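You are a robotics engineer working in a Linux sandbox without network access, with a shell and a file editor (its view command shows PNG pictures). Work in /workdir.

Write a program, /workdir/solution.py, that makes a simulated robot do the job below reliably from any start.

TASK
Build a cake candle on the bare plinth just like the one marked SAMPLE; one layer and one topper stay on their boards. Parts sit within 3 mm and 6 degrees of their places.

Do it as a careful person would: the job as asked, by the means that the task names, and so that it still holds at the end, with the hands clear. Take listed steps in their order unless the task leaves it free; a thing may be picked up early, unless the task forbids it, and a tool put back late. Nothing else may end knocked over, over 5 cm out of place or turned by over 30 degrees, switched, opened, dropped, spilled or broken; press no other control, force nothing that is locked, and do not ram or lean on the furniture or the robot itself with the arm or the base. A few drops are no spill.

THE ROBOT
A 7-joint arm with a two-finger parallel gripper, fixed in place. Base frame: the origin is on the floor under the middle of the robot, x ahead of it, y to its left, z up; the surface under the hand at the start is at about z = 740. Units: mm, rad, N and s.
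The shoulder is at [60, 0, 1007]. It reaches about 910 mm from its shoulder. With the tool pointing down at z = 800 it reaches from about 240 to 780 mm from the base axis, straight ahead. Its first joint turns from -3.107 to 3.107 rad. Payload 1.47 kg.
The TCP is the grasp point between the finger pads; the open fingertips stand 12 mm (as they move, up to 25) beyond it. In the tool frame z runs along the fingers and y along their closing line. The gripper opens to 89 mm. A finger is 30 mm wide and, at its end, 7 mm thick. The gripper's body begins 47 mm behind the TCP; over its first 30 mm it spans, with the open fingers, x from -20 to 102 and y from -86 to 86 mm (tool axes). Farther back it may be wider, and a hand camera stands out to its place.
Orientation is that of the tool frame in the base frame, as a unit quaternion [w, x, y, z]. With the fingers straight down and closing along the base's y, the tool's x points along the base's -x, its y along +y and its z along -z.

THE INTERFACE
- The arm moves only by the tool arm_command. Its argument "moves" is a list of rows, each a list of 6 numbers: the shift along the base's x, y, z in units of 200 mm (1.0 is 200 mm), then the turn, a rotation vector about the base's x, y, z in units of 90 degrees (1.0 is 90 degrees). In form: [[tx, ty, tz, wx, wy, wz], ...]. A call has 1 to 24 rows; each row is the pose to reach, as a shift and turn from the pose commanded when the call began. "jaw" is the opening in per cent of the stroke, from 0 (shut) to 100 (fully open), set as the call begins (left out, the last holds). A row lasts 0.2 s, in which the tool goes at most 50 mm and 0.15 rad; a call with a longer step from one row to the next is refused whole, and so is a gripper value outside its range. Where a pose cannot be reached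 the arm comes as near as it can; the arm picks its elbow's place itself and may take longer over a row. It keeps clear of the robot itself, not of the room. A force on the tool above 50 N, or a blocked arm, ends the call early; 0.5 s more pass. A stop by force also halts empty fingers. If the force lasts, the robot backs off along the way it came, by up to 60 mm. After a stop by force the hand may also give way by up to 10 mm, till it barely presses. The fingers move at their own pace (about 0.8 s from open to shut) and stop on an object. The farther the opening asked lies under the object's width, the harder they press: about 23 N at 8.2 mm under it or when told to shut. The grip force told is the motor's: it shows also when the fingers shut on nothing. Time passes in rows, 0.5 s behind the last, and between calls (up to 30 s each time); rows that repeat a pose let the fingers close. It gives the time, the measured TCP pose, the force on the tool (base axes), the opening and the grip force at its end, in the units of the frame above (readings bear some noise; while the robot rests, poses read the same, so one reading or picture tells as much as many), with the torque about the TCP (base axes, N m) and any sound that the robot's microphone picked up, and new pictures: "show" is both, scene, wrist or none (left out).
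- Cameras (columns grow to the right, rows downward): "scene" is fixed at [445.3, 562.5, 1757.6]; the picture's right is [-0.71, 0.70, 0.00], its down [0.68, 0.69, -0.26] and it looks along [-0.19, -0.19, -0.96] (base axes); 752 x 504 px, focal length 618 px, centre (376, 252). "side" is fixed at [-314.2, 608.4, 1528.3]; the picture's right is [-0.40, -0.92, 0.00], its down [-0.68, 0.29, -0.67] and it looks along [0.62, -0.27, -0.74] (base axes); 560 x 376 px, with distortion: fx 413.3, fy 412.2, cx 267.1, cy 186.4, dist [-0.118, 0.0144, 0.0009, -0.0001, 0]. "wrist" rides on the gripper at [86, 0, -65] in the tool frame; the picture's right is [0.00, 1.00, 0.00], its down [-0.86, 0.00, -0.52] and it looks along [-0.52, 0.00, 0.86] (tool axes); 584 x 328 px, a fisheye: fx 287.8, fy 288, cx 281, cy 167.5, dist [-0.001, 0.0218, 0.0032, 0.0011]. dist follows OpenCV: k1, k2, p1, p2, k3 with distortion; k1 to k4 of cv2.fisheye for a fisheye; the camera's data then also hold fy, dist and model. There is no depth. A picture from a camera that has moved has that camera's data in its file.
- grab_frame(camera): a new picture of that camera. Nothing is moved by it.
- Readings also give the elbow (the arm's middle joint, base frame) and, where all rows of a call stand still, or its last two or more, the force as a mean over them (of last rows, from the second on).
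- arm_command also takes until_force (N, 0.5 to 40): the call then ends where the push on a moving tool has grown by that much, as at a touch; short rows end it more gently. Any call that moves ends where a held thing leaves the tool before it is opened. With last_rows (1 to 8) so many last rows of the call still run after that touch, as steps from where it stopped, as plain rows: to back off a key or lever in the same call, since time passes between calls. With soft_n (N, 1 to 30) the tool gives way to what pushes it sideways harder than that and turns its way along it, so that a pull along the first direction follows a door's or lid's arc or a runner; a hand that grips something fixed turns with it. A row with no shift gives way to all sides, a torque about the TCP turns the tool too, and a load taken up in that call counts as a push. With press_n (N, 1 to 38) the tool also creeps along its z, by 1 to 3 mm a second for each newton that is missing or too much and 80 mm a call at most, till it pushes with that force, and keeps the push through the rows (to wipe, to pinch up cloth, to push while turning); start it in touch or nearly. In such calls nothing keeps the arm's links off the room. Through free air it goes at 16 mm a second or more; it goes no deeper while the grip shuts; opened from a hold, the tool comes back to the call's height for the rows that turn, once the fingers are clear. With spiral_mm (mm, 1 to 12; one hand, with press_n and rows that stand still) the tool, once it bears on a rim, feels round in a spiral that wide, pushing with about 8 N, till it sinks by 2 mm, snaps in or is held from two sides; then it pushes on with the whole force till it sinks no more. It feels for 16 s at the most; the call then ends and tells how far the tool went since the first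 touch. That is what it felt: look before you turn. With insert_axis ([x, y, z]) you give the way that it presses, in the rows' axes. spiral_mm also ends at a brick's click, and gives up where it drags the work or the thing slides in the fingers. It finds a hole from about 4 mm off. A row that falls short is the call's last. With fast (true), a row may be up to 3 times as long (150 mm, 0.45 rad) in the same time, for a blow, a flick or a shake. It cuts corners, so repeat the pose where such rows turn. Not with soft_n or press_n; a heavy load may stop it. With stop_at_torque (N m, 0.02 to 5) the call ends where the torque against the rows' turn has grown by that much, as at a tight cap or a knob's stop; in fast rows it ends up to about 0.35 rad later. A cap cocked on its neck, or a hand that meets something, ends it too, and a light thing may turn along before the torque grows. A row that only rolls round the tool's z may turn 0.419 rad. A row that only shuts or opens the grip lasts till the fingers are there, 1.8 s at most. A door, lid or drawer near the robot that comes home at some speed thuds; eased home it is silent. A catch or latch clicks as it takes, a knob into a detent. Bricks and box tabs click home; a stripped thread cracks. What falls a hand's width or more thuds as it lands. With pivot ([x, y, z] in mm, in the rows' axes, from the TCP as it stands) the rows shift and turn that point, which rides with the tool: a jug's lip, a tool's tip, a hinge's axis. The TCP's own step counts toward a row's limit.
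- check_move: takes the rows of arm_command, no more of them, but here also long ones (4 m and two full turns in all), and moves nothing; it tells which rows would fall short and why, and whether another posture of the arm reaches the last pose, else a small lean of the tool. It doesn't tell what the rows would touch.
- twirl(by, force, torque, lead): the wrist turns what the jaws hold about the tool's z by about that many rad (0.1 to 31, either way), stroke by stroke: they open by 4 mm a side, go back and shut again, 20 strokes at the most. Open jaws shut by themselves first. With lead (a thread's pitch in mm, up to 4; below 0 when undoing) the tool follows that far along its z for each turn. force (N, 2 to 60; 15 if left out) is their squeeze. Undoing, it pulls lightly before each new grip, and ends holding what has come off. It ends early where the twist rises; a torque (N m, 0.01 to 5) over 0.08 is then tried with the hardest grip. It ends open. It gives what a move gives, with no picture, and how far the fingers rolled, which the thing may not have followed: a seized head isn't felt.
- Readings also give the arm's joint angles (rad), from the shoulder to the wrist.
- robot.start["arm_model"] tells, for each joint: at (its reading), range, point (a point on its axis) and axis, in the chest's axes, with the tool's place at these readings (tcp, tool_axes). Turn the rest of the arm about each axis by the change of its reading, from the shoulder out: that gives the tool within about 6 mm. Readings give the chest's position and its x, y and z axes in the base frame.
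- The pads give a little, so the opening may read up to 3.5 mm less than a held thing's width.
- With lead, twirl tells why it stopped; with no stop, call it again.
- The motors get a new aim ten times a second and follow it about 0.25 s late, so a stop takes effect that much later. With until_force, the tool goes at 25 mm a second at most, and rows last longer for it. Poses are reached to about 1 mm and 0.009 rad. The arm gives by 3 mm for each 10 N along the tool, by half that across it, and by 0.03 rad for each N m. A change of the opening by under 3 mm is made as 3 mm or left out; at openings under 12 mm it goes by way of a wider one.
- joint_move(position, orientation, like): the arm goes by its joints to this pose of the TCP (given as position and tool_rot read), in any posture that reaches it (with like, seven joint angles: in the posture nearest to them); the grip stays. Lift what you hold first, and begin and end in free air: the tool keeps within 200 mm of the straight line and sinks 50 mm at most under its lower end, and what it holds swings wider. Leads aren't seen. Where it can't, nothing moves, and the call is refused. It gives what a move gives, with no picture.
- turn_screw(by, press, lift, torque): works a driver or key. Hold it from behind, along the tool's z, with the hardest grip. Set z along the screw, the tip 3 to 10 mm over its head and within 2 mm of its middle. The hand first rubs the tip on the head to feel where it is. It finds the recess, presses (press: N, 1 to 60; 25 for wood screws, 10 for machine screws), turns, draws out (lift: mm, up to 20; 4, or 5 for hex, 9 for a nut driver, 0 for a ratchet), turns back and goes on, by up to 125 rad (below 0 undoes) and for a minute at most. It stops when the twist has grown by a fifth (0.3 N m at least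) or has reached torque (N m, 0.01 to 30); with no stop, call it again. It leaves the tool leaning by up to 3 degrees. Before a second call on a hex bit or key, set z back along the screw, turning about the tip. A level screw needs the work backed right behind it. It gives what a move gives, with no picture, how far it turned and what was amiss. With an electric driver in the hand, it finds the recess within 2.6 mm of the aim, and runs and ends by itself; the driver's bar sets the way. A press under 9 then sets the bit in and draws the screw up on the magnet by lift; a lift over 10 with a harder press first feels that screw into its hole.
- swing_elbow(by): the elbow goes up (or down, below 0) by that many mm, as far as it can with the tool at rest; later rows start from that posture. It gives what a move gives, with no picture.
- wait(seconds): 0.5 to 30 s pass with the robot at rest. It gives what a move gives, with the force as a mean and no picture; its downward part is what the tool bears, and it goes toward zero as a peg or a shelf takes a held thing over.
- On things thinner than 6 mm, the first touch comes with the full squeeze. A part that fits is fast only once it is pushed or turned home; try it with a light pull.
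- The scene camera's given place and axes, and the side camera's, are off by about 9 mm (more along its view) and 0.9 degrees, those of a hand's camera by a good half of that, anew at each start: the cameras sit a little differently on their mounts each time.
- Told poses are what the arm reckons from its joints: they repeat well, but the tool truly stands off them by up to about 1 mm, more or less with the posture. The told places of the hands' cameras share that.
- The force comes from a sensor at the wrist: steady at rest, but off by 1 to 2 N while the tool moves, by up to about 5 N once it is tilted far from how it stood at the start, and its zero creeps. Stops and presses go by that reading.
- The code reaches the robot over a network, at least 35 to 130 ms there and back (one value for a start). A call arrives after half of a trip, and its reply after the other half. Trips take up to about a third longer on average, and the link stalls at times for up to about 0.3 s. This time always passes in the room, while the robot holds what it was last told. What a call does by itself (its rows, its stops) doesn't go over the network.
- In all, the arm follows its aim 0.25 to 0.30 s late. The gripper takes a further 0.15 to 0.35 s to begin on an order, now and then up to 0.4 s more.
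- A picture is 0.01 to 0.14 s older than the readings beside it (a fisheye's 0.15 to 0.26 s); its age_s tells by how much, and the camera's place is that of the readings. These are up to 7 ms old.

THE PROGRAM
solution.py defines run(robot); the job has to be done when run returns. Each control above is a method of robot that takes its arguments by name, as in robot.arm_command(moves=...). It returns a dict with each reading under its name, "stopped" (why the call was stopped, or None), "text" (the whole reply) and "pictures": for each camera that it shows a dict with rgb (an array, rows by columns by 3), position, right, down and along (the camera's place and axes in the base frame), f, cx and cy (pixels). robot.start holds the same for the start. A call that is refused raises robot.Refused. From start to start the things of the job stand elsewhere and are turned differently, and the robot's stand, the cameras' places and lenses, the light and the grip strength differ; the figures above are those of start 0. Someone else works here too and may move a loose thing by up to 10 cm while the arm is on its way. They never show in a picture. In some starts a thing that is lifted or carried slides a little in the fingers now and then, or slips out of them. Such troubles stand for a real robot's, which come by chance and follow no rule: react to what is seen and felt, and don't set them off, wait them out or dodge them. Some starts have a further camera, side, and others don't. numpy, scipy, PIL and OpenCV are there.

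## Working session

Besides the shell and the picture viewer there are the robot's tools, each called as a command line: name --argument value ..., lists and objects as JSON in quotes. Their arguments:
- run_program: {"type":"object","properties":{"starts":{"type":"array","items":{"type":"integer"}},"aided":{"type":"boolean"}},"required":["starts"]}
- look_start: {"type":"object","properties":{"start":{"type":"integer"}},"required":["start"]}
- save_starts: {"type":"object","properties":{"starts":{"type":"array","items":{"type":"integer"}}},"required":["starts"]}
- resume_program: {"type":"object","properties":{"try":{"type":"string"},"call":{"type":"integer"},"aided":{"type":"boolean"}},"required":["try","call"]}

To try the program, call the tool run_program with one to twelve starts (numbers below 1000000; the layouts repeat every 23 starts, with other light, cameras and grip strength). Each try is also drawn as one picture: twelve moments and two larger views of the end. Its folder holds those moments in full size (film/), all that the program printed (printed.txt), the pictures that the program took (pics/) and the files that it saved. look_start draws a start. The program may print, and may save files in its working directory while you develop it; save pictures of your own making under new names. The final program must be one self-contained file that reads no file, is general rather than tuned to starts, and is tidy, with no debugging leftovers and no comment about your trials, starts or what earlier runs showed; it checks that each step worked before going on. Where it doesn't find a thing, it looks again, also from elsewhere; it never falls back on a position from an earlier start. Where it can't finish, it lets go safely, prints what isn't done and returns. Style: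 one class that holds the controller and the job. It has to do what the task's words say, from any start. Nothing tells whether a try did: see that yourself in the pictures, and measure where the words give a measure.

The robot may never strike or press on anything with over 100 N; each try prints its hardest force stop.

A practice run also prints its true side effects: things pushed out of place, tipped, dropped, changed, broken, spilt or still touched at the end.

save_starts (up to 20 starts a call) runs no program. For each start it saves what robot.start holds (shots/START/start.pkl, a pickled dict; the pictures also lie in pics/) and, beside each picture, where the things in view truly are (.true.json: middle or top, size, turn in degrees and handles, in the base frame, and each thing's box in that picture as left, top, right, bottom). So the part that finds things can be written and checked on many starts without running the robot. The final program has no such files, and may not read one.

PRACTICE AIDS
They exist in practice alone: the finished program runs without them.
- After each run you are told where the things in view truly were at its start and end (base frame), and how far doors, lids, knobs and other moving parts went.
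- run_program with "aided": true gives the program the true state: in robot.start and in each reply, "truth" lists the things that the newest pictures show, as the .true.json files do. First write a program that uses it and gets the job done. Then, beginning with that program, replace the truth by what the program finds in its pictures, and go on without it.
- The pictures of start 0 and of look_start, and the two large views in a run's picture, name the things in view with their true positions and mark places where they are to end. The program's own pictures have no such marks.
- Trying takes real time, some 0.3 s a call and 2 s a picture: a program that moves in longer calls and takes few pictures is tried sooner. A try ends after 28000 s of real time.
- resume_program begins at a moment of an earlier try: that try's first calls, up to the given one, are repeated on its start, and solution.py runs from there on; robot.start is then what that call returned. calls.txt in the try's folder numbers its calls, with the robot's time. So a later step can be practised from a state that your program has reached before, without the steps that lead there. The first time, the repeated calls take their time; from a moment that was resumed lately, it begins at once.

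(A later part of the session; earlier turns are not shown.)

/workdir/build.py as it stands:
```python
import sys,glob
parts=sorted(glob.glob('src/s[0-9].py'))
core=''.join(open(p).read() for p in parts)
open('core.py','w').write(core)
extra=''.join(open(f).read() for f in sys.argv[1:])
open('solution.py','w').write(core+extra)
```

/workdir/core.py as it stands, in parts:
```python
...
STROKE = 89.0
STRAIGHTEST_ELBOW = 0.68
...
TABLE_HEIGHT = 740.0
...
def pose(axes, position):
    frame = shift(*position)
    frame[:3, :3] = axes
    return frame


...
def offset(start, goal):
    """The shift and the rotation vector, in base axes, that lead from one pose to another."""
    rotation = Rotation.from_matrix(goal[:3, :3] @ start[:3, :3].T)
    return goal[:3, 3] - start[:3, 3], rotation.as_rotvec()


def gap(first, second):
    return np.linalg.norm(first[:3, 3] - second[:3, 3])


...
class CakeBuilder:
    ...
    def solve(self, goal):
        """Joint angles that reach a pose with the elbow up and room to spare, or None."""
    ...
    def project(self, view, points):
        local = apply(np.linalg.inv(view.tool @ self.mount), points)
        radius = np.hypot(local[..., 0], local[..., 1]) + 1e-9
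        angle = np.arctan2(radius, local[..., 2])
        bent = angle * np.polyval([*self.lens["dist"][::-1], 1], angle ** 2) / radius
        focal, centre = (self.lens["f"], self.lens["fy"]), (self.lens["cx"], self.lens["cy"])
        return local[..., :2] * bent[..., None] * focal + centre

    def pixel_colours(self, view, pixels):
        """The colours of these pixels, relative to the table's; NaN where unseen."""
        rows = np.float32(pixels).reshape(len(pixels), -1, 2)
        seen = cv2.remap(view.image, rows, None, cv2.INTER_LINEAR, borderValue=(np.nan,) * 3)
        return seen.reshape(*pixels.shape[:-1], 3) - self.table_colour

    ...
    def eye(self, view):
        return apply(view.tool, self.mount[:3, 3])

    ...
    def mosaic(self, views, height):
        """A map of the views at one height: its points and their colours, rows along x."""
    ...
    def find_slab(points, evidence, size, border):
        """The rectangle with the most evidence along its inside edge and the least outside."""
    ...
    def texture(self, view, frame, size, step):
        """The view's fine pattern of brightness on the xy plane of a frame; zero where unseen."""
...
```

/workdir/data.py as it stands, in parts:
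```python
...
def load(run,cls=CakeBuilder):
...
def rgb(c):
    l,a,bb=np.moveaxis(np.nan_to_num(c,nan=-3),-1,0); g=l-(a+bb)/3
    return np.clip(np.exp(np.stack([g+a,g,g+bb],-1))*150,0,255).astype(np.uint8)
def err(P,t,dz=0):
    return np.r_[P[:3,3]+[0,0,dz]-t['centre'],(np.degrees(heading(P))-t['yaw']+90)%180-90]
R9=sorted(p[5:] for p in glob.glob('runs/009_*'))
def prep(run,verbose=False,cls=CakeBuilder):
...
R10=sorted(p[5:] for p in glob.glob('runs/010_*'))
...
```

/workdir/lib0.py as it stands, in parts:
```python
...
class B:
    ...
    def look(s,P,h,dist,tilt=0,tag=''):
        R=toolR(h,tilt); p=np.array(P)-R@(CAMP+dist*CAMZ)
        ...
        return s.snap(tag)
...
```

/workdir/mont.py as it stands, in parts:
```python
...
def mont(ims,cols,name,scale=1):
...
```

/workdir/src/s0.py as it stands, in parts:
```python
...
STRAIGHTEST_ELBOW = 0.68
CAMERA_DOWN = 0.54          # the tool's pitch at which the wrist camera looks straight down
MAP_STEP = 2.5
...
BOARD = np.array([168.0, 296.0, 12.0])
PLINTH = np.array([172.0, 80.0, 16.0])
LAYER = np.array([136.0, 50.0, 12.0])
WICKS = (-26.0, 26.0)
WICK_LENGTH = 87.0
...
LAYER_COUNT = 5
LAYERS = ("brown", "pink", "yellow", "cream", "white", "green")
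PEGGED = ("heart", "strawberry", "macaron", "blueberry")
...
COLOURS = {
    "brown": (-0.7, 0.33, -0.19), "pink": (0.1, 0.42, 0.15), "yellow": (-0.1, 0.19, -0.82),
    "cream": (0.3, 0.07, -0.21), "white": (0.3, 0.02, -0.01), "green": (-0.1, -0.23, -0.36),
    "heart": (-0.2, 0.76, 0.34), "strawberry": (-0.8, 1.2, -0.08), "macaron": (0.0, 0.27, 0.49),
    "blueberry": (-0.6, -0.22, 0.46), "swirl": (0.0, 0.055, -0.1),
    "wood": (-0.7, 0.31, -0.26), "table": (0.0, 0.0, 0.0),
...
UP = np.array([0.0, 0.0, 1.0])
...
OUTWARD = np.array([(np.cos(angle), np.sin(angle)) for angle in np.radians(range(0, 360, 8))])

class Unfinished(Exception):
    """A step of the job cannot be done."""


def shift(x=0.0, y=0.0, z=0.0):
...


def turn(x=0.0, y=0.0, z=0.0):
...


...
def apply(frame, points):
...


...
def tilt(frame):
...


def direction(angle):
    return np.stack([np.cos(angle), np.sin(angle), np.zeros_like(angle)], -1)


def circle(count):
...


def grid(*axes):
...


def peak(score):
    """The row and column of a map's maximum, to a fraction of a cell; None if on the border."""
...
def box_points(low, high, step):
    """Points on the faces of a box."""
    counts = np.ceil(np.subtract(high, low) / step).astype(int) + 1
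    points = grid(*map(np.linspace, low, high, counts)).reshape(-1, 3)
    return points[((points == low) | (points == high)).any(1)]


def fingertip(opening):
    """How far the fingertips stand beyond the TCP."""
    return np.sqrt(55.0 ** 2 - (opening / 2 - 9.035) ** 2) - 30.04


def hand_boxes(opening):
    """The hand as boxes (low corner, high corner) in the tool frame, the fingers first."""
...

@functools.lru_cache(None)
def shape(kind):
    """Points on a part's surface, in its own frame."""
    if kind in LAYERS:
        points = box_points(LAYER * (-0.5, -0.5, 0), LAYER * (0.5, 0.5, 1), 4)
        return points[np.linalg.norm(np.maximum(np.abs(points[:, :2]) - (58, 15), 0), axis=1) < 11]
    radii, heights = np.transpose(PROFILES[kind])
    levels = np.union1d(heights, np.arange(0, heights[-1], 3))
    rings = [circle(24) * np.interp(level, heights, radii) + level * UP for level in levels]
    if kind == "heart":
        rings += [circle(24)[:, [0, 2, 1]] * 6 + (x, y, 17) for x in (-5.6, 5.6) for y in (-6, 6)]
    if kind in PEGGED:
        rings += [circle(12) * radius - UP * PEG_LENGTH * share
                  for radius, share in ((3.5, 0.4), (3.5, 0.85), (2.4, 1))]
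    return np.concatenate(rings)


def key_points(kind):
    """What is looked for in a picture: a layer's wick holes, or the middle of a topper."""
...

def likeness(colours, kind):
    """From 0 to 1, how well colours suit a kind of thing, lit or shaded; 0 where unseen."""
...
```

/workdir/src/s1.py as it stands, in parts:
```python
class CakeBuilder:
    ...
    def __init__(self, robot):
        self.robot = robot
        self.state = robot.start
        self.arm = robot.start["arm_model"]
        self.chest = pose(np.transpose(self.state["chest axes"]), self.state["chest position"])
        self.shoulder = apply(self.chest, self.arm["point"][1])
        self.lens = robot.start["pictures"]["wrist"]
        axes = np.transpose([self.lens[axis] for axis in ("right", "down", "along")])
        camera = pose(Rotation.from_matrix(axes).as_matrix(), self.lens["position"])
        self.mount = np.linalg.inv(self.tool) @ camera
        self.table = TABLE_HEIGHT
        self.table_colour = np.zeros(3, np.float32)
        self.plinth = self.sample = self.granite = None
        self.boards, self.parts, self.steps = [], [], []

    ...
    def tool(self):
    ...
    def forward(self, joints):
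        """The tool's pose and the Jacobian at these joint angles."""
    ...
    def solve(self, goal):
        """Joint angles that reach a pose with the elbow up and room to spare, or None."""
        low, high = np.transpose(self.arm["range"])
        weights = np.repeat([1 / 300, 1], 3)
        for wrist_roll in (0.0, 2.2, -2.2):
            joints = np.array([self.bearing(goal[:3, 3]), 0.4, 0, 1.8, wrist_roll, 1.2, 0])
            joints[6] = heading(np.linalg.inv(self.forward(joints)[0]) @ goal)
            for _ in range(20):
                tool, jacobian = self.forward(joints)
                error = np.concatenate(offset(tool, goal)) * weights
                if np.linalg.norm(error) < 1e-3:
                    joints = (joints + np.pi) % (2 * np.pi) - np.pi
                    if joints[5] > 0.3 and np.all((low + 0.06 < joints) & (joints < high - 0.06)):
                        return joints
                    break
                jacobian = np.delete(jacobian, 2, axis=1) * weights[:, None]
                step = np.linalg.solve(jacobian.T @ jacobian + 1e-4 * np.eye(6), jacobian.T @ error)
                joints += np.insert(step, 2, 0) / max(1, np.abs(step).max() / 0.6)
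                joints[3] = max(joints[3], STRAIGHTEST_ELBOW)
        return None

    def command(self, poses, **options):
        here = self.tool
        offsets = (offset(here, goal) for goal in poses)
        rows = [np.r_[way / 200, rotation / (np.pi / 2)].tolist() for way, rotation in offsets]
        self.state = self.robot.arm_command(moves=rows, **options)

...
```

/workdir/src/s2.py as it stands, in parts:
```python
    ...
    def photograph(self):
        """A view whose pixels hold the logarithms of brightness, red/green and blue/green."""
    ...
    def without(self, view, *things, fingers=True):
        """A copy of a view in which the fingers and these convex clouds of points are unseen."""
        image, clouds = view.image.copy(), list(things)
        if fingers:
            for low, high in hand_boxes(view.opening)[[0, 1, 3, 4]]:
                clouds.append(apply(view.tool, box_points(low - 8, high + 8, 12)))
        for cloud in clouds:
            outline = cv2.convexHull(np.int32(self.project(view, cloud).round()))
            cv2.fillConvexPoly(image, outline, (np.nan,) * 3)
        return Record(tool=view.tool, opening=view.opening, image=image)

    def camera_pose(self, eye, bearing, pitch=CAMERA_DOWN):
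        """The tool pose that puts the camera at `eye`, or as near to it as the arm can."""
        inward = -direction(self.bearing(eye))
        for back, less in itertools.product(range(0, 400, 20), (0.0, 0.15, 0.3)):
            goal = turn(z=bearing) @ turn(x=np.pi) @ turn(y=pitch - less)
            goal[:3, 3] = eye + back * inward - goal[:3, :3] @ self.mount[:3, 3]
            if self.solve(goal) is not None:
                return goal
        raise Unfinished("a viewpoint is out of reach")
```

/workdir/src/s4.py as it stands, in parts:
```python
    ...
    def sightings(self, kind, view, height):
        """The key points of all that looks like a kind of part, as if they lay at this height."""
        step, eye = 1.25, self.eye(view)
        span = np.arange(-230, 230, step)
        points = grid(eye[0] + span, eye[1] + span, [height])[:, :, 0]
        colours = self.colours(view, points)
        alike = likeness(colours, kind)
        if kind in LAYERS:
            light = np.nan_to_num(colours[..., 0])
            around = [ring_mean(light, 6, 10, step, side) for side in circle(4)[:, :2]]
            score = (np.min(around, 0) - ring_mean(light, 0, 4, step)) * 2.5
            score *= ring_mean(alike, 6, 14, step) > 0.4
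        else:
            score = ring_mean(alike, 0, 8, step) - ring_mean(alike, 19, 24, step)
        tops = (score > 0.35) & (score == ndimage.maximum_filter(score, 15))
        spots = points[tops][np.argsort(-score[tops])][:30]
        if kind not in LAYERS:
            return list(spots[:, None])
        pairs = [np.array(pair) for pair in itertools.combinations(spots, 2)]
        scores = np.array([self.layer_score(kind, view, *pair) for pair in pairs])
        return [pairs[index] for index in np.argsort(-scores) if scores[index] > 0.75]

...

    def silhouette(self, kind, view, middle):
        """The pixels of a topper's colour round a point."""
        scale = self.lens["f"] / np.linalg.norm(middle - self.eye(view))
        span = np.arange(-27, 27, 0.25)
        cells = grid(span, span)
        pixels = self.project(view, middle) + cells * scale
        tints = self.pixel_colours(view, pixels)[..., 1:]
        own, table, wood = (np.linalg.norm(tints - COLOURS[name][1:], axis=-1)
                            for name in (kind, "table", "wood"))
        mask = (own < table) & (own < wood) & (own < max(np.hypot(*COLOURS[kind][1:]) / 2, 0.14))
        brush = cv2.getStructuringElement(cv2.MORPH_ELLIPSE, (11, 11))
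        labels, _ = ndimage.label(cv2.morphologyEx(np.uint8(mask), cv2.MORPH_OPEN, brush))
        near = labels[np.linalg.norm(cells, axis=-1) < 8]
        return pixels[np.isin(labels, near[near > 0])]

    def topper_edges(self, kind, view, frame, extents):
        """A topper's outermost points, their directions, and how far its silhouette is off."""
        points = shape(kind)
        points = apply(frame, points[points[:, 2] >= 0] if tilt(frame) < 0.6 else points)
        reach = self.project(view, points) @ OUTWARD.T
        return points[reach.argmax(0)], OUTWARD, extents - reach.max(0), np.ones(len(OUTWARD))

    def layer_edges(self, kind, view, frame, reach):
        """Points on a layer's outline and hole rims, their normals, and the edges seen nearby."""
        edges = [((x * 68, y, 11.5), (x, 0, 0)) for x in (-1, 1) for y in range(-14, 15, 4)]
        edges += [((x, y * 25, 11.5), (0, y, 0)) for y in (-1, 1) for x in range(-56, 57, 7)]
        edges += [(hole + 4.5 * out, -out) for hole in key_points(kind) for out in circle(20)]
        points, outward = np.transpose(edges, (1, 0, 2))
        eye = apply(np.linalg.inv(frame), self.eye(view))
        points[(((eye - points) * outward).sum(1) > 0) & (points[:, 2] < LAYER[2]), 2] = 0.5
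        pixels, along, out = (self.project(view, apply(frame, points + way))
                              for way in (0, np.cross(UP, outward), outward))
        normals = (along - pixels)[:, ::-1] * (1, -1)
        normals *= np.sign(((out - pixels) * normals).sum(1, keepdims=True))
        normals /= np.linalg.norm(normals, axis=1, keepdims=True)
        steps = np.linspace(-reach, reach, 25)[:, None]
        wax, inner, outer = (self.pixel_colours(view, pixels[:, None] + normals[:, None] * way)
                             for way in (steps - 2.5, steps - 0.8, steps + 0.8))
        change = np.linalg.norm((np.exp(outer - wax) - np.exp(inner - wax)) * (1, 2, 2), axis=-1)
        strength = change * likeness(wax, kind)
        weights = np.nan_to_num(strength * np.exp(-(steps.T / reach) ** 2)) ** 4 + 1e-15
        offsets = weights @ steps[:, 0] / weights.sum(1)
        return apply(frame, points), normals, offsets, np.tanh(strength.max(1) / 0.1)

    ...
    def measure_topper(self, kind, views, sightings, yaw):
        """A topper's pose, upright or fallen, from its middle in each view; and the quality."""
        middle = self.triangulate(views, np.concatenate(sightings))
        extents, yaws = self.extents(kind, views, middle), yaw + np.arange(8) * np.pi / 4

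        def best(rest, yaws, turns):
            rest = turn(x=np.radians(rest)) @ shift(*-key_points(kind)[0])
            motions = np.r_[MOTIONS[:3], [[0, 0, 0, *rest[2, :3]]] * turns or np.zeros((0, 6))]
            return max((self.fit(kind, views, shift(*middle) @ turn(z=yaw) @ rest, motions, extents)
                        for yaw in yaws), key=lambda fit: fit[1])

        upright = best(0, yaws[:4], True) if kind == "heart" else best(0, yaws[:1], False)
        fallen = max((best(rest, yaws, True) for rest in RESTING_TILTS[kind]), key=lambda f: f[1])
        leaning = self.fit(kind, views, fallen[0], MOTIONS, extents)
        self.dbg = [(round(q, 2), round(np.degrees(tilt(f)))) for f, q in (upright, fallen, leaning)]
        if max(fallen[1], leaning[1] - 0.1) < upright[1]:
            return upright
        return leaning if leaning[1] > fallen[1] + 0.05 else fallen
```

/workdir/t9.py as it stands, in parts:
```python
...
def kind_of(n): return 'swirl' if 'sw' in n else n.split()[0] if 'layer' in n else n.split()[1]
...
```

View /workdir/v/a.png

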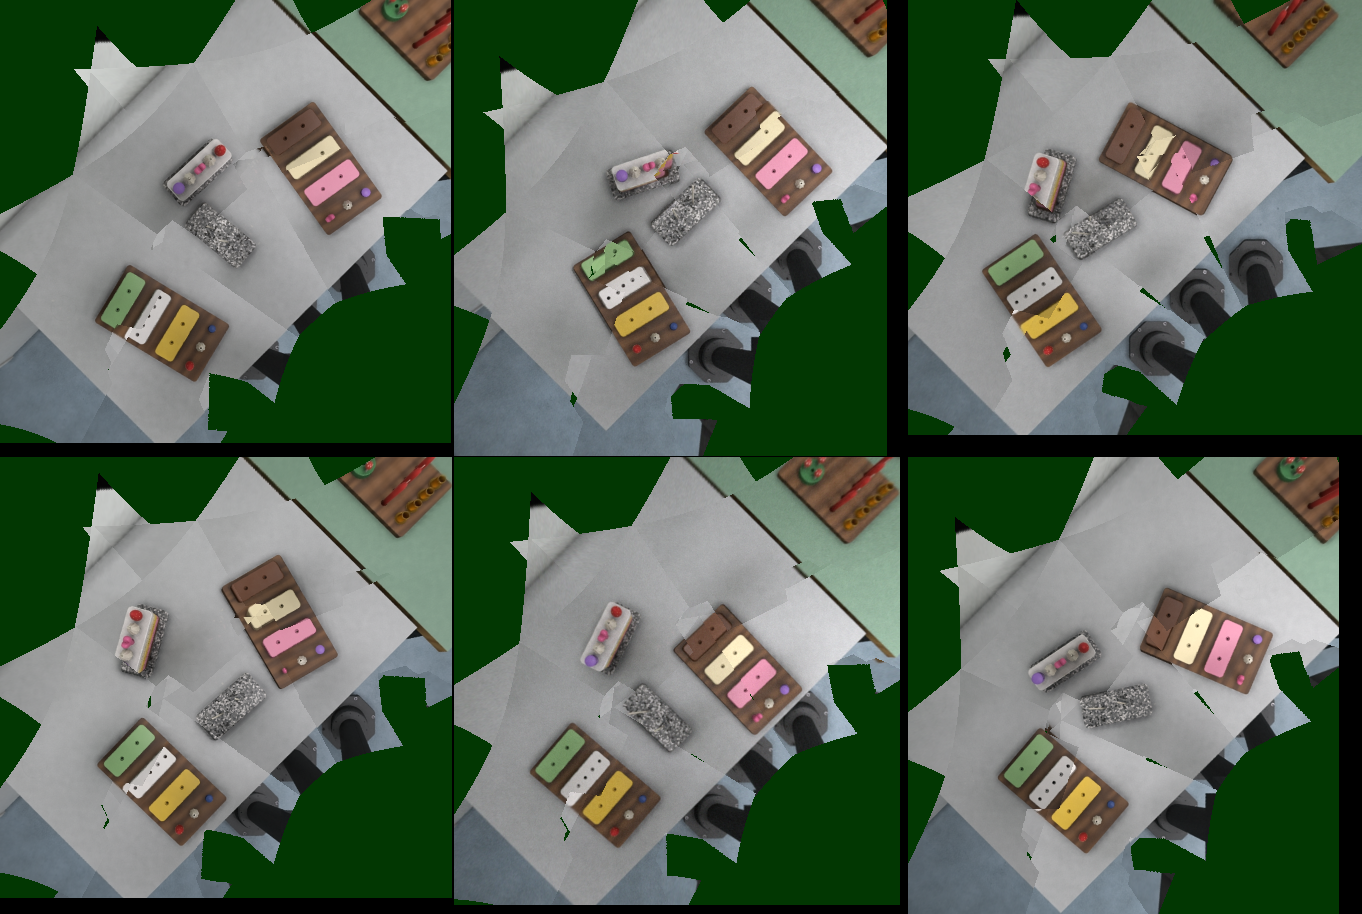

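View /workdir/runs/007_start2/film/11_246s.png

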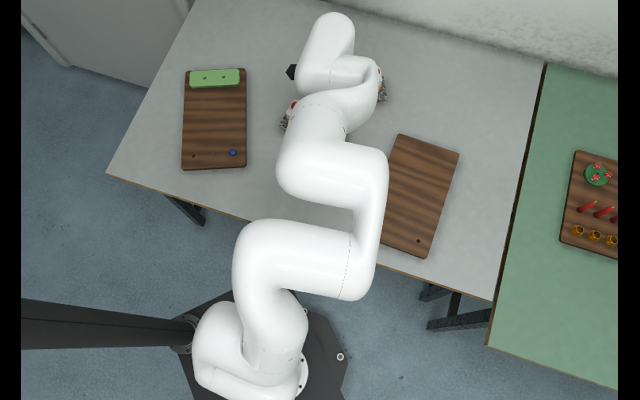

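```bash
cd /workdir && python3 - <<'E'
import re
s=open('src/s4.py').read()
a=s.index("    def silhouette(");b=s.index("    def layer_edges(")
s=s[:a]+'''    def silhouette(self, kind, view, middle):
        """The pixels round a point that have a topper's colour rather than its surroundings'."""
        scale = self.lens["f"] / np.linalg.norm(middle - self.eye(view))
        span = np.arange(-27, 27, 0.25)
        cells = grid(span, span)
        pixels = self.project(view, middle) + cells * scale
        tints, own = self.pixel_colours(view, pixels)[..., 1:], np.array(COLOURS[kind][1:])
        limit, off = max(np.linalg.norm(own) / 2, 0.14), np.linalg.norm(tints - own, axis=-1)
        mask = off < limit
        ring = self.project(view, middle) + circle(24)[:, :2] * 24 * scale
        for ground in self.pixel_colours(view, ring)[:, 1:]:
            if np.linalg.norm(ground - own) > limit / 2:
                mask &= off < 2 * np.linalg.norm(tints - ground, axis=-1)
        brush = cv2.getStructuringElement(cv2.MORPH_ELLIPSE, (11, 11))
        mask = cv2.morphologyEx(np.uint8(mask), cv2.MORPH_OPEN, brush)
        labels, _ = ndimage.label(cv2.dilate(mask, brush, iterations=2 * (kind == "macaron")))
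        near = labels[np.linalg.norm(cells, axis=-1) < 8]
        return pixels[np.isin(labels, near[near > 0]) & (mask > 0)]

    def topper_edges(self, kind, view, frame, extents):
        """A topper's outermost points, their directions, and how far its silhouette is off."""
        points = shape(kind)
        points = apply(frame, points[points[:, 2] >= 0] if tilt(frame) < 0.6 else points)
        reach = self.project(view, points) @ OUTWARD.T
        offsets = extents - reach.max(0)
        blur = np.clip(np.median(offsets), -1.2, 1.2)
        return points[reach.argmax(0)], OUTWARD, offsets - blur, np.ones(len(OUTWARD))

'''+s[b:]
a=s.index("        self.dbg = [(round(q")
s=s[:a]+'''        self.dbg = [(round(q, 2), round(np.degrees(tilt(f)))) for f, q in (upright, fallen, leaning)]
        sunk = apply(upright[0], shape(kind))[:, 2].min() < self.table - 5
        if not sunk and upright[1] > max(fallen[1] - 0.06, leaning[1] - 0.2):
            return upright
        return leaning if leaning[1] > fallen[1] + 0.15 else fallen

'''
open('src/s4.py','w').write(s)
s=open('src/s0.py').read()
s=s.replace('''        rings += [circle(24)[:, [0, 2, 1]] * 6 + (x, y, 17) for x in (-5.6, 5.6) for y in (-6, 6)]
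''','''        rings += [circle(24)[:, [0, 2, 1]] * radius + (x, y, 17) for x in (-5.6, 5.6)
                  for y, radius in ((-6, 3.6), (-3.5, 6), (3.5, 6), (6, 3.6))]
''').replace('"swirl": (0.0, 0.055, -0.1)','"swirl": (0.0, 0.06, -0.095)')
open('src/s0.py','w').write(s)
E
python3 build.py && python3 t9.py
```

```text
brown      6 mean [-0.06  0.4   0.54 -0.09  0.83] max [1.   1.26 1.9  0.45] minq 0.81
pink       6 mean [ 0.06  0.39  0.65 -0.1   0.91] max [1.06 1.04 2.07 0.36] minq 0.88
yellow     6 mean [-0.4   0.18  2.26  0.02  0.85] max [1.03 0.76 3.62 0.45] minq 0.8
cream      6 mean [ 0.21  0.36  0.77 -0.08  0.9 ] max [0.74 1.51 1.55 0.38] minq 0.85
white      6 mean [-0.36  0.09  1.04 -0.04  0.9 ] max [1.46 0.73 1.66 0.52] minq 0.88
swirl      12 mean [-0.06  0.04  1.04  0.    0.83] max [1.34 0.84 2.07 0.  ] minq 0.76
macaron    6 mean [0.05 0.07 2.26 0.   0.94] max [1.25 0.51 3.09 0.  ] minq 0.91
heart      6 mean [-0.26 -0.01  0.18 -0.26  0.92] max [1.14 1.05 1.47 1.14] minq 0.86
strawberry 6 mean [-0.57 -0.13  0.1   0.    0.95] max [1.34 0.68 1.09 0.  ] minq 0.93
blueberry  6 mean [-0.16 -0.07 -0.23  0.    0.94] max [0.7  0.42 1.69 0.  ] minq 0.93
green      6 mean [-0.27  0.23  1.37 -0.    0.88] max [1.13 0.89 2.49 0.43] minq 0.84
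15.07420039176941
111 swirl 90 90.0 [-0.5  0.5  0.2] 0.9 [[0.61, 0.0], [0.9, 90.0], [0.9, 92.0]]
111 swirl 90 90.0 [-0.3  0.6 -0.2] 0.86 [[0.64, 0.0], [0.86, 90.0], [0.86, 90.0]]
111 macaron 0 0.0 [ 0.1 -0.3  1.3] 0.98 [[0.98, 0.0], [0.98, 180.0], [0.98, 179.0]]
111 heart 0 0.0 [ 0.1 -0.1 -0.9] 0.94 [[0.94, 0.0], [0.54, 92.0], [0.8, 14.0]]
111 strawberry 0 0.0 [-0.7  0.1 -1.6] 0.97 [[0.97, 0.0], [0.42, 101.0], [0.96, 172.0]]
111 blueberry 151 150.0 [-0.8 -0.   0.5] 0.97 [[0.74, 0.0], [0.97, 150.0], [0.98, 151.0]]
111 pink 15 17.0 [-0.7  0.1 -1.1] 0.9 [0.79, 0.9, 17.0]
111 yellow 12 12.0 [-0.6  0.1  0.5] 0.88 [0.74, 0.88, 12.0]
114 swirl 0 0.0 [-0.8  0.2 -0.5] 0.87 [[0.87, 0.0], [0.78, 128.0], [0.85, 155.0]]
114 swirl 0 0.0 [-0.9  0.1 -1.7] 0.89 [[0.89, 0.0], [0.76, 128.0], [0.88, 167.0]]
114 macaron 90 90.0 [-0.9 -0.  -1.1] 0.87 [[0.45, 0.0], [0.87, 90.0], [0.91, 97.0]]
114 heart 92 92.0 [-0.6  0.2  0.3] 0.93 [[0.4, 0.0], [0.93, 92.0], [0.94, 92.0]]
114 strawberry 101 101.0 [ 0.3 -0.5 -1. ] 0.89 [[0.33, 0.0], [0.89, 101.0], [0.9, 102.0]]
114 blueberry 174 180.0 [ 0. -0.  1.] 0.87 [[0.88, 0.0], [0.87, 180.0], [0.88, 173.0]]
114 pink 11 10.0 [-0.8  0.3 -0.6] 0.9 [0.79, 0.9, 10.0]
114 yellow 17 15.0 [-1.5 -0.6  1. ] 0.85 [0.76, 0.85, 15.0]
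115 swirl 0 0.0 [-0.1 -0.1  0.9] 0.67 [[0.67, 0.0], [0.69, 90.0], [0.7, 79.0]]
115 swirl 128 128.0 [ 0.6 -0.4 -0. ] 0.89 [[0.73, 0.0], [0.89, 128.0], [0.9, 127.0]]
115 macaron 90 90.0 [ 0.5 -0.6  1.1] 0.94 [[0.48, 0.0], [0.94, 90.0], [0.95, 94.0]]
115 heart 92 92.0 [ 0.1 -0.5  0.9] 0.95 [[0.43, 0.0], [0.95, 92.0], [0.95, 92.0]]
115 strawberry 101 101.0 [ 0.8  0.3 -0. ] 0.91 [[0.3, 0.0], [0.91, 101.0], [0.92, 103.0]]
115 blueberry 180 180.0 [-0.1 -0.1  1. ] 0.97 [[0.97, 0.0], [0.97, 180.0], [0.97, 179.0]]
115 pink 12 15.0 [ 0.3 -0.7  1.4] 0.9 [0.72, 0.9, 15.0]
115 yellow 14 14.0 [0.4 0.2 0.1] 0.87 [0.76, 0.87, 14.0]
```

```bash
cd /workdir && python3 - <<'E'
s=open('src/s4.py').read()
s=s.replace('''        mask = cv2.morphologyEx(np.uint8(mask), cv2.MORPH_OPEN, brush)
        labels, _ = ndimage.label(cv2.dilate(mask, brush, iterations=2 * (kind == "macaron")))
        near = labels[np.linalg.norm(cells, axis=-1) < 8]
        return pixels[np.isin(labels, near[near > 0]) & (mask > 0)]
''','''        labels, _ = ndimage.label(cv2.morphologyEx(np.uint8(mask), cv2.MORPH_OPEN, brush))
        near = labels[np.linalg.norm(cells, axis=-1) < 10]
        return pixels[np.isin(labels, near[near > 0])]
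''')
open('src/s4.py','w').write(s)

s=open('src/s0.py').read()
s=s.replace('''class Unfinished(Exception):
    """A step of the job cannot be done."""
''','''class Setback(Exception):
    """Something went otherwise than planned; the step is worth another try."""
''')
s=s.replace('''def direction(angle):''','''def turn_between(first, second):
    cosine = (np.vdot(first[:3, :3], second[:3, :3]) - 1) / 2
    return np.arccos(np.clip(cosine, -1, 1))


def hand_axes(bearing, pitch):
    """The tool pointing down, with its camera towards `bearing`, then pitched that way."""
    return turn(z=bearing) @ turn(x=np.pi) @ turn(y=pitch)


def direction(angle):''')
s=s.replace('''def fingertip(opening):''','''def slab(size, below=0.0):
    """The corners of a box that stands on the origin, sunk by so much."""
    return box_points(size * (-0.5, -0.5, 0), size * (0.5, 0.5, 1), np.inf) - below * UP


def fingertip(opening):''')
s=s.replace("counts = np.ceil(np.subtract(high, low) / step).astype(int) + 1","counts = (np.subtract(high, low) / step).astype(int) + 2")
s=s.replace('''@functools.lru_cache(None)
def shape(kind):''','''@functools.lru_cache(None)
def hand_points(*openings):
    """Points on the fingers and on the rest of the hand, at each of these openings."""
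    boxes = np.array([hand_boxes(opening) for opening in openings])
    parts = (boxes[:, FINGERS], 2.5), (np.delete(boxes, FINGERS, axis=1), 10)
    return [np.unique(np.concatenate([box_points(*box, step) for box in part.reshape(-1, 2, 3)]),
                      axis=0) for part, step in parts]


@functools.lru_cache(None)
def shape(kind):''')
s=s.replace('''CAMERA_DOWN = 0.54 ''','''FINGERS = [0, 1, 3, 4]      # which of the hand's boxes are the fingers
CAMERA_DOWN = 0.54 ''')
open('src/s0.py','w').write(s)

s=open('src/s2.py').read()
s=s.replace("hand_boxes(view.opening)[[0, 1, 3, 4]]","hand_boxes(view.opening)[FINGERS]")
a=s.index("    def camera_pose(")
s=s[:a]+'''    def look(self, eye, target, bearing=None):
        """Photographs the target's points from `eye`, or from as near to it as the arm can."""
        bearing = self.bearing(eye) if bearing is None else bearing
        inward, size = -direction(self.bearing(eye)), np.array(self.lens["rgb"].shape[1::-1])
        swings = sorted(np.arange(-5, 6) * 0.5, key=abs)
        for back, swing, less in itertools.product(range(0, 250, 50), swings, (0.0, 0.2, 0.4)):
            way = np.mean(target, 0) - eye - back * inward
            pitch = CAMERA_DOWN + np.arctan2(way @ direction(bearing + swing), -way[2])
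            goal = hand_axes(bearing + swing, np.clip(pitch, -0.15, 0.6) - less)
            goal = self.raised(shift(*eye + back * inward - apply(goal, self.mount[:3, 3])) @ goal)
            pixels = self.project(Record(tool=goal), target)
            if np.all((20 < pixels) & (pixels < size - (20, 60))) and self.solve(goal) is not None:
                self.travel(goal)
                return self.photograph()
        raise Setback("a viewpoint is out of reach")

'''
open('src/s2.py','w').write(s)
E
cat > src/s5.py <<'E'
    # ---------------------------------------------------------------- the scene

    def find_boards(self, views):
        """The poses of the two wooden boards, at the middle of their undersides."""
        points, colours = self.mosaic(views, self.table + BOARD[2])
        wood, boards = likeness(colours, "wood") > 0.4, []
        for _ in range(2):
            score, top = self.find_slab(points, wood, BOARD, 14)
            self.dbg2 += [round(score, 2)]
            if score > 0.5:
                boards.append(top @ shift(z=-BOARD[2]))
            local = apply(np.linalg.inv(top), points)
            wood &= (np.abs(local) > BOARD / 2 + 10).any(-1)
        return boards

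    def sample_toppers(self, view):
        """The top face's pose and the pegged toppers of a finished cake in this view, or None."""
        height = self.table + PLINTH[2] + LAYER_COUNT * LAYER[2]
        seen = [(kind, points[0]) for kind in PEGGED
                for points in self.sightings(kind, view, height + 11)[:3]]
        for row in itertools.permutations(seen, 3):
            kinds, (middle, first, last) = zip(*row)
            line = last - first
            errors = np.linalg.norm(middle - (first + last) / 2), np.linalg.norm(line) - 104
            if len(set(kinds)) == 3 and np.abs(errors).max() < 7:
                top = shift(*(first + last)[:2] / 2, height) @ turn(z=np.arctan2(line[1], line[0]))
                return top, kinds
        return None

    def find_sample(self, views):
        """The pose of the sample's plinth top, from the view most nearly above it; or None."""
        found = [(self.eye(view), self.sample_toppers(view)) for view in views]
        tops = [(np.linalg.norm(eye - seen[0][:3, 3]), seen[0]) for eye, seen in found if seen]
        if not tops:
            return None
        return min(tops, key=lambda top: top[0])[1] @ shift(z=-LAYER_COUNT * LAYER[2])

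    def read_stripes(self, view, top):
        """The kinds of a cake's layers from the bottom up, read off its side; None if unclear."""
        side = np.sign(apply(np.linalg.inv(top), self.eye(view))[1]) * LAYER[1] / 2
        levels = (np.arange(LAYER_COUNT) + 0.5 - LAYER_COUNT) * LAYER[2]
        known, readings = np.array([COLOURS[kind][1:] for kind in LAYERS]), []
        for lift in range(-5, 6):
            face = grid(np.linspace(-45, 45, 19), [side], levels + lift)[:, 0]
            tints = np.median(np.nan_to_num(self.colours(view, apply(top, face))), 0)[:, None, 1:]
            errors = np.linalg.norm(tints - known, axis=-1)
            rows, columns = optimize.linear_sum_assignment(errors ** 2)
            readings.append((errors[rows, columns].mean(), [LAYERS[index] for index in columns]))
        error, kinds = min(readings)
        self.dbg = round(error, 3)
        return kinds if error < 0.15 else None

    def find_parts(self, views):
        """The rough poses of the loose parts on and around the boards."""
        parts, area = [], self.work_area()
        for kind in LAYERS + PEGGED + ("swirl",):
            height = self.table + BOARD[2] + key_points(kind)[0, 2]
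            seen = [(np.linalg.norm(points.mean(0) - self.eye(view)), points) for view in views
                    for points in self.sightings(kind, view, height)[:1 if kind in LAYERS else 4]
                    if cv2.pointPolygonTest(area, points.mean(0)[:2], True) > -130]
            groups = []
            for _, points in sorted(seen, key=lambda sighting: sighting[0]):
                near = [group for group in groups
                        if np.linalg.norm(group[0].mean(0) - points.mean(0)) < 22]
                near[0].append(points) if near else groups.append([points])
            self.dbg2 += [(kind, [len(g) for g in groups])]
            wanted = (len(WICKS) if kind == "swirl" else 1) - sum(
                step.done for step in self.steps if step.kind == kind)
            for points, *_ in sorted(groups, key=len, reverse=True)[:wanted]:
                x, y, _ = points[-1] - points[0]
                frame = shift(*points.mean(0)) @ turn(z=np.arctan2(y, x))
                parts.append(Record(kind=kind, pose=frame @ shift(*-key_points(kind).mean(0))))
        return parts

    def track_plinth(self, views):
        """Finds the plinth again by the pattern of its granite; tells whether that worked."""
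        def search(top, slack, yaws, step):
            pattern = cv2.resize(self.granite, None, fx=0.5 / step, fy=0.5 / step,
                                 interpolation=cv2.INTER_AREA)
            size, best = (np.array(pattern.shape) - 1) * step + 2 * slack, (0, None)
            for view, yaw in itertools.product(views, np.radians(yaws)):
                seen = np.clip(self.texture(view, top @ turn(z=yaw), size, step), -0.25, 0.25)
                score = cv2.matchTemplate(seen, pattern, cv2.TM_CCORR) / np.sum(pattern ** 2)
                if score.max() > best[0] and peak(score) is not None:
                    best = score.max(), top @ turn(z=yaw) @ shift(*peak(score) * step - slack)
            return best

        for slack, yaws in ((12, np.arange(-3, 3.1, 1.5)), (130, np.arange(-45, 45.1, 1.5))):
            _, top = search(self.plinth, slack, yaws, 1.0)
            score, top = search(top, 3, np.arange(-1, 1.1, 0.25), 0.5) if top is not None else (0, top)
            self.dbg = round(score, 3), slack
            if score > 0.1:
                self.plinth = top
                return True
        return False

    def work_area(self):
        """The outline round the boards and both plinths, all of which is table."""
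        clouds = [apply(board, slab(BOARD)) for board in self.boards]
        clouds += [apply(top, slab(PLINTH)) for top in (self.plinth, self.sample)]
        return cv2.convexHull(np.float32(np.concatenate(clouds)[:, :2]))

    def cake_clouds(self):
        """Convex clouds of points for the plinth, its wicks and the parts on it."""
        wick = slab(np.array([3, 3, WICK_LENGTH]))
        clouds = [slab(PLINTH, PLINTH[2])] + [wick + (along, 0, 0) for along in WICKS]
        clouds += [apply(step.seats[0], shape(step.kind)) for step in self.steps if step.done]
        return [apply(self.plinth, cloud) for cloud in clouds]

    def sample_clouds(self):
        cake = slab(np.r_[LAYER[:2], WICK_LENGTH])
        return [apply(self.sample, cloud) for cloud in (slab(PLINTH, PLINTH[2]), cake)]

    def relief(self, margin, ignored):
        """A function that gives the height of what stands within a margin of points' places."""
        clouds = self.cake_clouds() + self.sample_clouds()
        clouds += [apply(board, slab(BOARD)) for board in self.boards]
        clouds += [apply(part.pose, shape(part.kind)) for part in self.parts if part is not ignored]
        heights, corner = np.full((2800, 2800), self.table, np.float32), self.shoulder[:2] - 1400
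        for cloud in sorted(clouds, key=lambda cloud: cloud[:, 2].max()):
            outline = cv2.convexHull(np.float32(cloud[:, :2]))[:, 0] - corner
            outline = (outline[:, None] + circle(12)[:, :2] * margin).reshape(-1, 2)
            cv2.fillConvexPoly(heights, cv2.convexHull(np.int32(outline.round())), cloud[:, 2].max())
        return lambda points: heights[tuple(np.int32(points[:, :2] - corner + 0.5).T[::-1])]

E
cat > t13.py <<'E'
from t9 import *
for run in R9+R10:
    b,V,K=prep(run); S=[b.without(v) for v in V if v.tag=='survey']; b.dbg2=[]; t0=time.time(); K=[v for v in V if v.tag=='calib'][-1].truth
    b.boards=b.find_boards(S)
    eb=[min((err(B,K[n]) for B in b.boards),key=lambda e:np.hypot(*e[:2]))[[0,1,3]].round().tolist() for n in('macaron layer board','strawberry layer board')]
    b.sample=b.find_sample(S); n=sum(b.sample_toppers(v) is not None for v in S)
    es=err(b.sample,K['sample cake candle'])[[0,1,3]].round().tolist()
    parts=b.find_parts([b.without(v,np.concatenate(b.sample_clouds()),*b.cake_clouds()) for v in S])
    E=[min(np.hypot(*err(p.pose,t)[:2]) for nm,t in K.items() if ('wax' in nm or nm[:2]=='sw') and kind_of(nm)==p.kind) for p in parts]
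    print(run[-3:],b.dbg2[:2],eb,n,es,len(parts),np.round(max(E),1),' '.join(k[:2]+''.join(map(str,g)) for k,g in b.dbg2[2:]),round(time.time()-t0,1))
    for v in V:
        if 'sample' in v.tag:
            r=b.sample_toppers(v); d=apply(np.linalg.inv(b.sample),b.eye(v)).round()
            print('    ',d,r and (r[1],b.read_stripes(v,r[0]),b.dbg))
E
python3 build.py && python3 t13.py
```

```text
100 [np.float32(0.79), np.float32(0.7)] [[0.0, -0.0, 2.0], [-0.0, 1.0, -1.0]] 1 [1.0, -1.0, -1.0] 12 4.6 br1 pi2 ye1 cr1 wh11 gr1 he2 st1 ma1 bl2 sw11 5.7Traceback (most recent call last):
  File "/workdir/t13.py", line 7, in <module>
    es=err(b.sample,K['sample cake candle'])[[0,1,3]].round().tolist()
       ~~~^^^^^^^^^^^^^^^^^^^^^^^^^^^^^^^^^^
  File "/workdir/data.py", line 25, in err
    return np.r_[P[:3,3]+[0,0,dz]-t['centre'],(np.degrees(heading(P))-t['yaw']+90)%180-90]
                 ~^^^^^^
TypeError: 'NoneType' object is not subscriptable
```

```bash
cd /workdir && cat > t14.py <<'E'
from t9 import *
import sys
b,V,K=prep('009_start'+sys.argv[1]); S=[b.without(v) for v in V if v.tag=='survey']; c=np.array(K['sample cake candle']['centre']); ims=[]
for v in S:
    print((b.eye(v)-c).round(),b.project(v,c+36*UP).round(),[(k,(p[0]-c)[:2].round().tolist()) for k in PEGGED for p in b.sightings(k,v,827)[:3] if np.linalg.norm((p[0]-c)[:2])<100])
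    ims.append(rgb(v.image-b.table_colour))
mont(ims,2,'v/a.png')
E
python3 t14.py 101
```

```text
[ -36. -308.  266.] [ 48. -24.] []
[-187. -127.  267.] [358. -89.] []
[-400.  -28.  266.] [589.  61.] []
[-337.  172.  265.] [577. 244.] []
[-60.  40. 267.] [370. 163.] [('heart', [1.0, 1.0]), ('macaron', [-16.0, 48.0])]
[ 140. -193.  266.] [ 50. 195.] [('heart', [-4.0, 5.0]), ('strawberry', [13.0, -45.0])]
```

View /workdir/v/a.png

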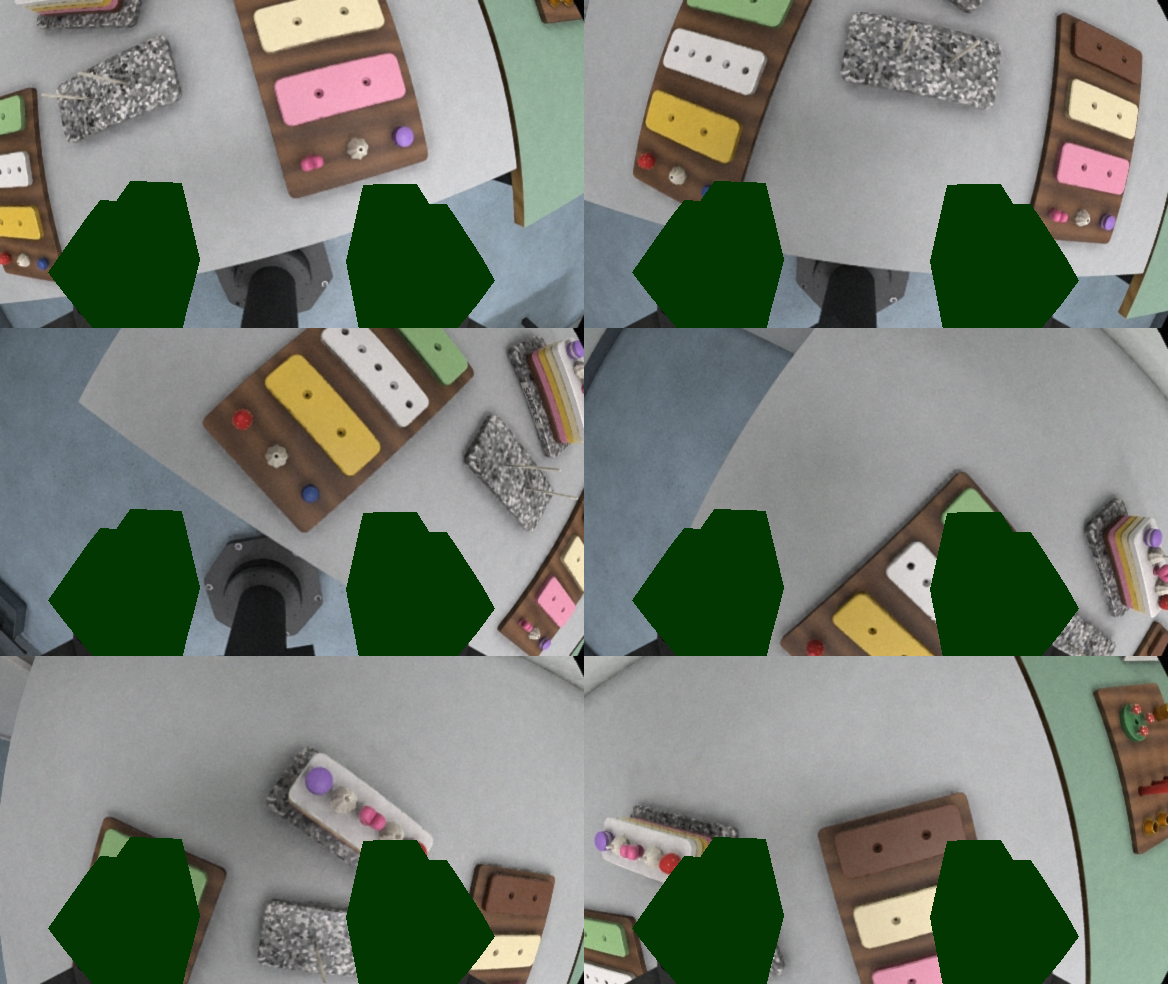

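```bash
cd /workdir && cat > t15.py <<'E'
import json,numpy as np,collections,pickle
R=collections.defaultdict(list)
for s in range(23):
    st=pickle.load(open(f'shots/{s}/start.pkl','rb')); sc=st['pictures']['scene']; p=np.array(sc['position'])+np.array(sc['along'])*(740-sc['position'][2])/sc['along'][2]; mid=np.arctan2(p[1],p[0]-60)
    R['mid'].append((np.hypot(p[0]-60,p[1]),mid,0))
    h=st['position']; R['hand'].append((np.hypot(h[0]-60,h[1]),np.arctan2(h[1],h[0]-60),h[2]))
    d=json.load(open(f'shots/{s}/pics/000_scene.true.json'))
    for t in (d if isinstance(d,list) else d['things']):
        c=t['centre']; R[t['name']].append((np.hypot(c[0]-60,c[1]),np.arctan2(c[1],c[0]-60)-mid,c[2]))
for k,v in R.items(): v=np.array(v); print('%-24s'%k,len(v),v[:,0].min().round(),v[:,0].max().round(),v[:,1].min().round(2),v[:,1].max().round(2))
E
python3 t15.py
```

```text
mid                      23 333.0 572.0 0.54 1.18
hand                     23 320.0 493.0 -0.04 1.53
cake plinth              23 459.0 691.0 -0.15 0.25
brown wax layer          23 601.0 797.0 -0.66 -0.03
pink wax layer           23 441.0 649.0 -0.64 -0.15
yellow wax layer         23 510.0 691.0 0.28 0.8
cream wax layer          23 521.0 719.0 -0.65 -0.09
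white wax layer          23 578.0 765.0 0.19 0.7
cream swirl              46 375.0 633.0 -0.7 0.9
wax macaron              23 378.0 633.0 -0.78 -0.28
wax heart                23 380.0 576.0 -0.6 -0.07
wax strawberry           23 481.0 665.0 0.41 1.04
wax blueberry            15 428.0 610.0 0.26 0.83
macaron layer board      11 487.0 675.0 -0.65 -0.26
strawberry layer board   10 550.0 718.0 0.22 0.74
sample cake candle       7 696.0 764.0 -0.21 0.33
green wax layer          4 648.0 718.0 0.41 0.63
```

```bash
cd /workdir && python3 - <<'E'
s=open('src/s1.py').read()
a=s.index("    def command(")
s=s[:a]+'''    def within_reach(self, goal):
        """The pose, drawn towards the shoulder by as much as the arm needs."""
        inward = -direction(self.bearing(goal[:3, 3]))
        for back in range(0, 200, 5):
            if self.solve(shift(*back * inward) @ goal) is not None:
                return shift(*back * inward) @ goal
        return goal

    def raised(self, tool):
        """The pose, lifted so that the hand and its load would pass over the wicks."""
        points = list(hand_points(20, STROKE))
        if self.held:
            points.append(apply(np.linalg.inv(self.held.grasp), shape(self.held.part.kind)))
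        lowest = (np.concatenate(points) @ tool[2, :3]).min() + tool[2, 3]
        return shift(z=max(self.table + PLINTH[2] + WICK_LENGTH + 10 - lowest, 0)) @ tool

    def command(self, poses, **options):
        here = self.tool
        offsets = (offset(here, goal) for goal in poses)
        rows = [np.r_[way / 200, rotation / (np.pi / 2)].tolist() for way, rotation in offsets]
        self.state = self.robot.arm_command(moves=rows, **options)
        if self.held and self.state["gripper_width"] < self.held.width / 2:
            part, self.held = self.held.part, None
            part.pose = shift(*self.tool[:2, 3], self.table + BOARD[2] / 2)
            raise Setback(f"the {part.kind} part slipped out of the fingers")

    def move(self, *goals, pace=40.0, settle=1, **options):
        """Goes through the goals on straight lines; tells how far from the last it ends."""
        poses, start = [], self.tool
        for goal in goals:
            way, rotation = offset(start, goal)
            rows = int(max(np.linalg.norm(way) / pace, np.linalg.norm(rotation) / 0.125)) + 1
            for share in np.linspace(0, 1, rows + 1)[1:]:
                axes = (turn(*rotation * share) @ start)[:3, :3]
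                poses.append(pose(axes, start[:3, 3] + way * share))
            start = goal
        poses += [start] * settle
        for first in range(0, len(poses), 24):
            self.command(poses[first:first + 24], **options)
            if self.state["stopped"] or gap(self.tool, poses[first:first + 24][-1]) > 8:
                break
        return gap(self.tool, start)

    def set_opening(self, opening):
        self.command([self.tool] * 3, jaw=float(np.clip(100 * opening / STROKE, 0, 100)))

    def rise(self):
        clear = self.raised(self.tool)
        if gap(clear, self.tool) > 2 and self.move(self.within_reach(clear), settle=0) > 8:
            raise Setback("the hand could not rise")

    def travel(self, goal, opening=None):
        """Goes up, across by way of the joints' own path, and down to a pose in free air."""
        over = self.within_reach(self.raised(goal))
        joints = self.solve(over)
        if joints is None:
            raise Setback("a pose is out of reach")
        options = {} if opening is None else {"jaw": min(100 * opening / STROKE, 100.0)}
        self.rise()
        for _ in range(3):
            if abs(self.state["joint angles"][2]) > 0.25:
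                self.state = self.robot.swing_elbow(by=200)
            start = np.array(self.state["joint angles"])
            shares = np.linspace(0, 1, int(np.abs(joints - start).max() / 0.5) + 2)[1:-1]
            way = [self.raised(self.forward(start + (joints - start) * s)[0]) for s in shares]
            if self.move(*way, over, settle=2, **options) < 3 and turn_between(self.tool, over) < 0.03:
                break
        else:
            raise Setback("the arm did not get where it was going")
        if gap(over, goal) > 1 and self.move(goal, settle=2) > 3:
            raise Setback("the arm was held up on its way down")

'''
s=s.replace('''        self.plinth = self.sample = self.granite = None
''','''        self.plinth = self.sample = self.granite = self.held = None
''')
s=s.replace('''        self.table = TABLE_HEIGHT
''','''        tool, _ = self.forward(np.array([0, 0, 0, STRAIGHTEST_ELBOW, 0, 0, 0]), self.arm["point"][5])
        self.table = TABLE_HEIGHT
''') if False else s
s=s.replace('''        low, high = np.transpose(self.arm["range"])
''','''        if np.linalg.norm(apply(goal, self.wrist) - self.shoulder) > self.arm_length:
            return None
        low, high = np.transpose(self.arm["range"])
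        low[6], high[6] = low[6] + 0.3, high[6] - 0.3
''')
s=s.replace('''        self.lens = robot''','''        self.wrist = (np.subtract(self.arm["point"][5], self.arm["tcp"])
                      @ np.transpose(self.arm["tool_axes"]))
        self.arm_length = np.linalg.norm(np.diff(self.arm["point"][1::2], axis=0), axis=1).sum()
        self.lens = robot''')
open('src/s1.py','w').write(s)
s=open('src/s2.py').read()
s=s.replace("self.travel(goal)\n","self.travel(goal, STROKE if self.held is None else None)\n")
open('src/s2.py','w').write(s)
s=open('src/s4.py').read()
s=s.replace("np.arange(-230, 230, step)","np.arange(-260, 260, step)")
open('src/s4.py','w').write(s)
E
python3 build.py && python3 - <<'E'
from data import *
b,V,K=load(R9[0]); print(b.wrist,b.arm_length,b.shoulder); print(np.array(b.arm['point']),np.array(b.arm['range']),b.arm['at'])
for z in (777,822,880):
    r=max(r for r in range(600,760) if b.solve(shift(60+r*.6,r*.8,z)@hand_axes(2.4,0)) is not None); g=shift(60+r*.6,r*.8,z)@hand_axes(2.4,0); print(z,r,np.linalg.norm(apply(g,b.wrist)-b.shoulder),b.solve(g))
print([len(p) for p in hand_points(50,66)])
E
```

```text
[  60.33  -46.24 -246.76] 648.7546846139533 [  59.9    0.  1007. ]
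[[  60.     0.     0. ]
 [  60.     0.     0. ]
 [  -5.3 -174.8  225.9]
 [  36.2 -156.2  252.2]
 [ 324.3   26.   336.5]
 [ 324.3   26.   336.5]
 [ 385.    71.9  239.6]] [[-3.05  3.05]
 [-2.02  2.06]
 [-3.05  3.05]
 [-0.05  3.16]
 [-3.05  3.05]
 [-1.66  3.11]
 [-3.05  3.05]] [1.21318, -0.69028, -0.66462, 2.10574, -0.40841, 1.60815, -2.48709]
777 685 648.3854465385499 [ 0.93  0.98  0.    1.1  -0.    1.05 -1.47]
822 682 648.1330740022084 [ 0.93  0.91  0.    1.1  -0.    1.13 -1.47]
880 674 648.380707523781 [ 0.93  0.82  0.    1.1  -0.    1.23 -1.47]
[3360, 3320]
```

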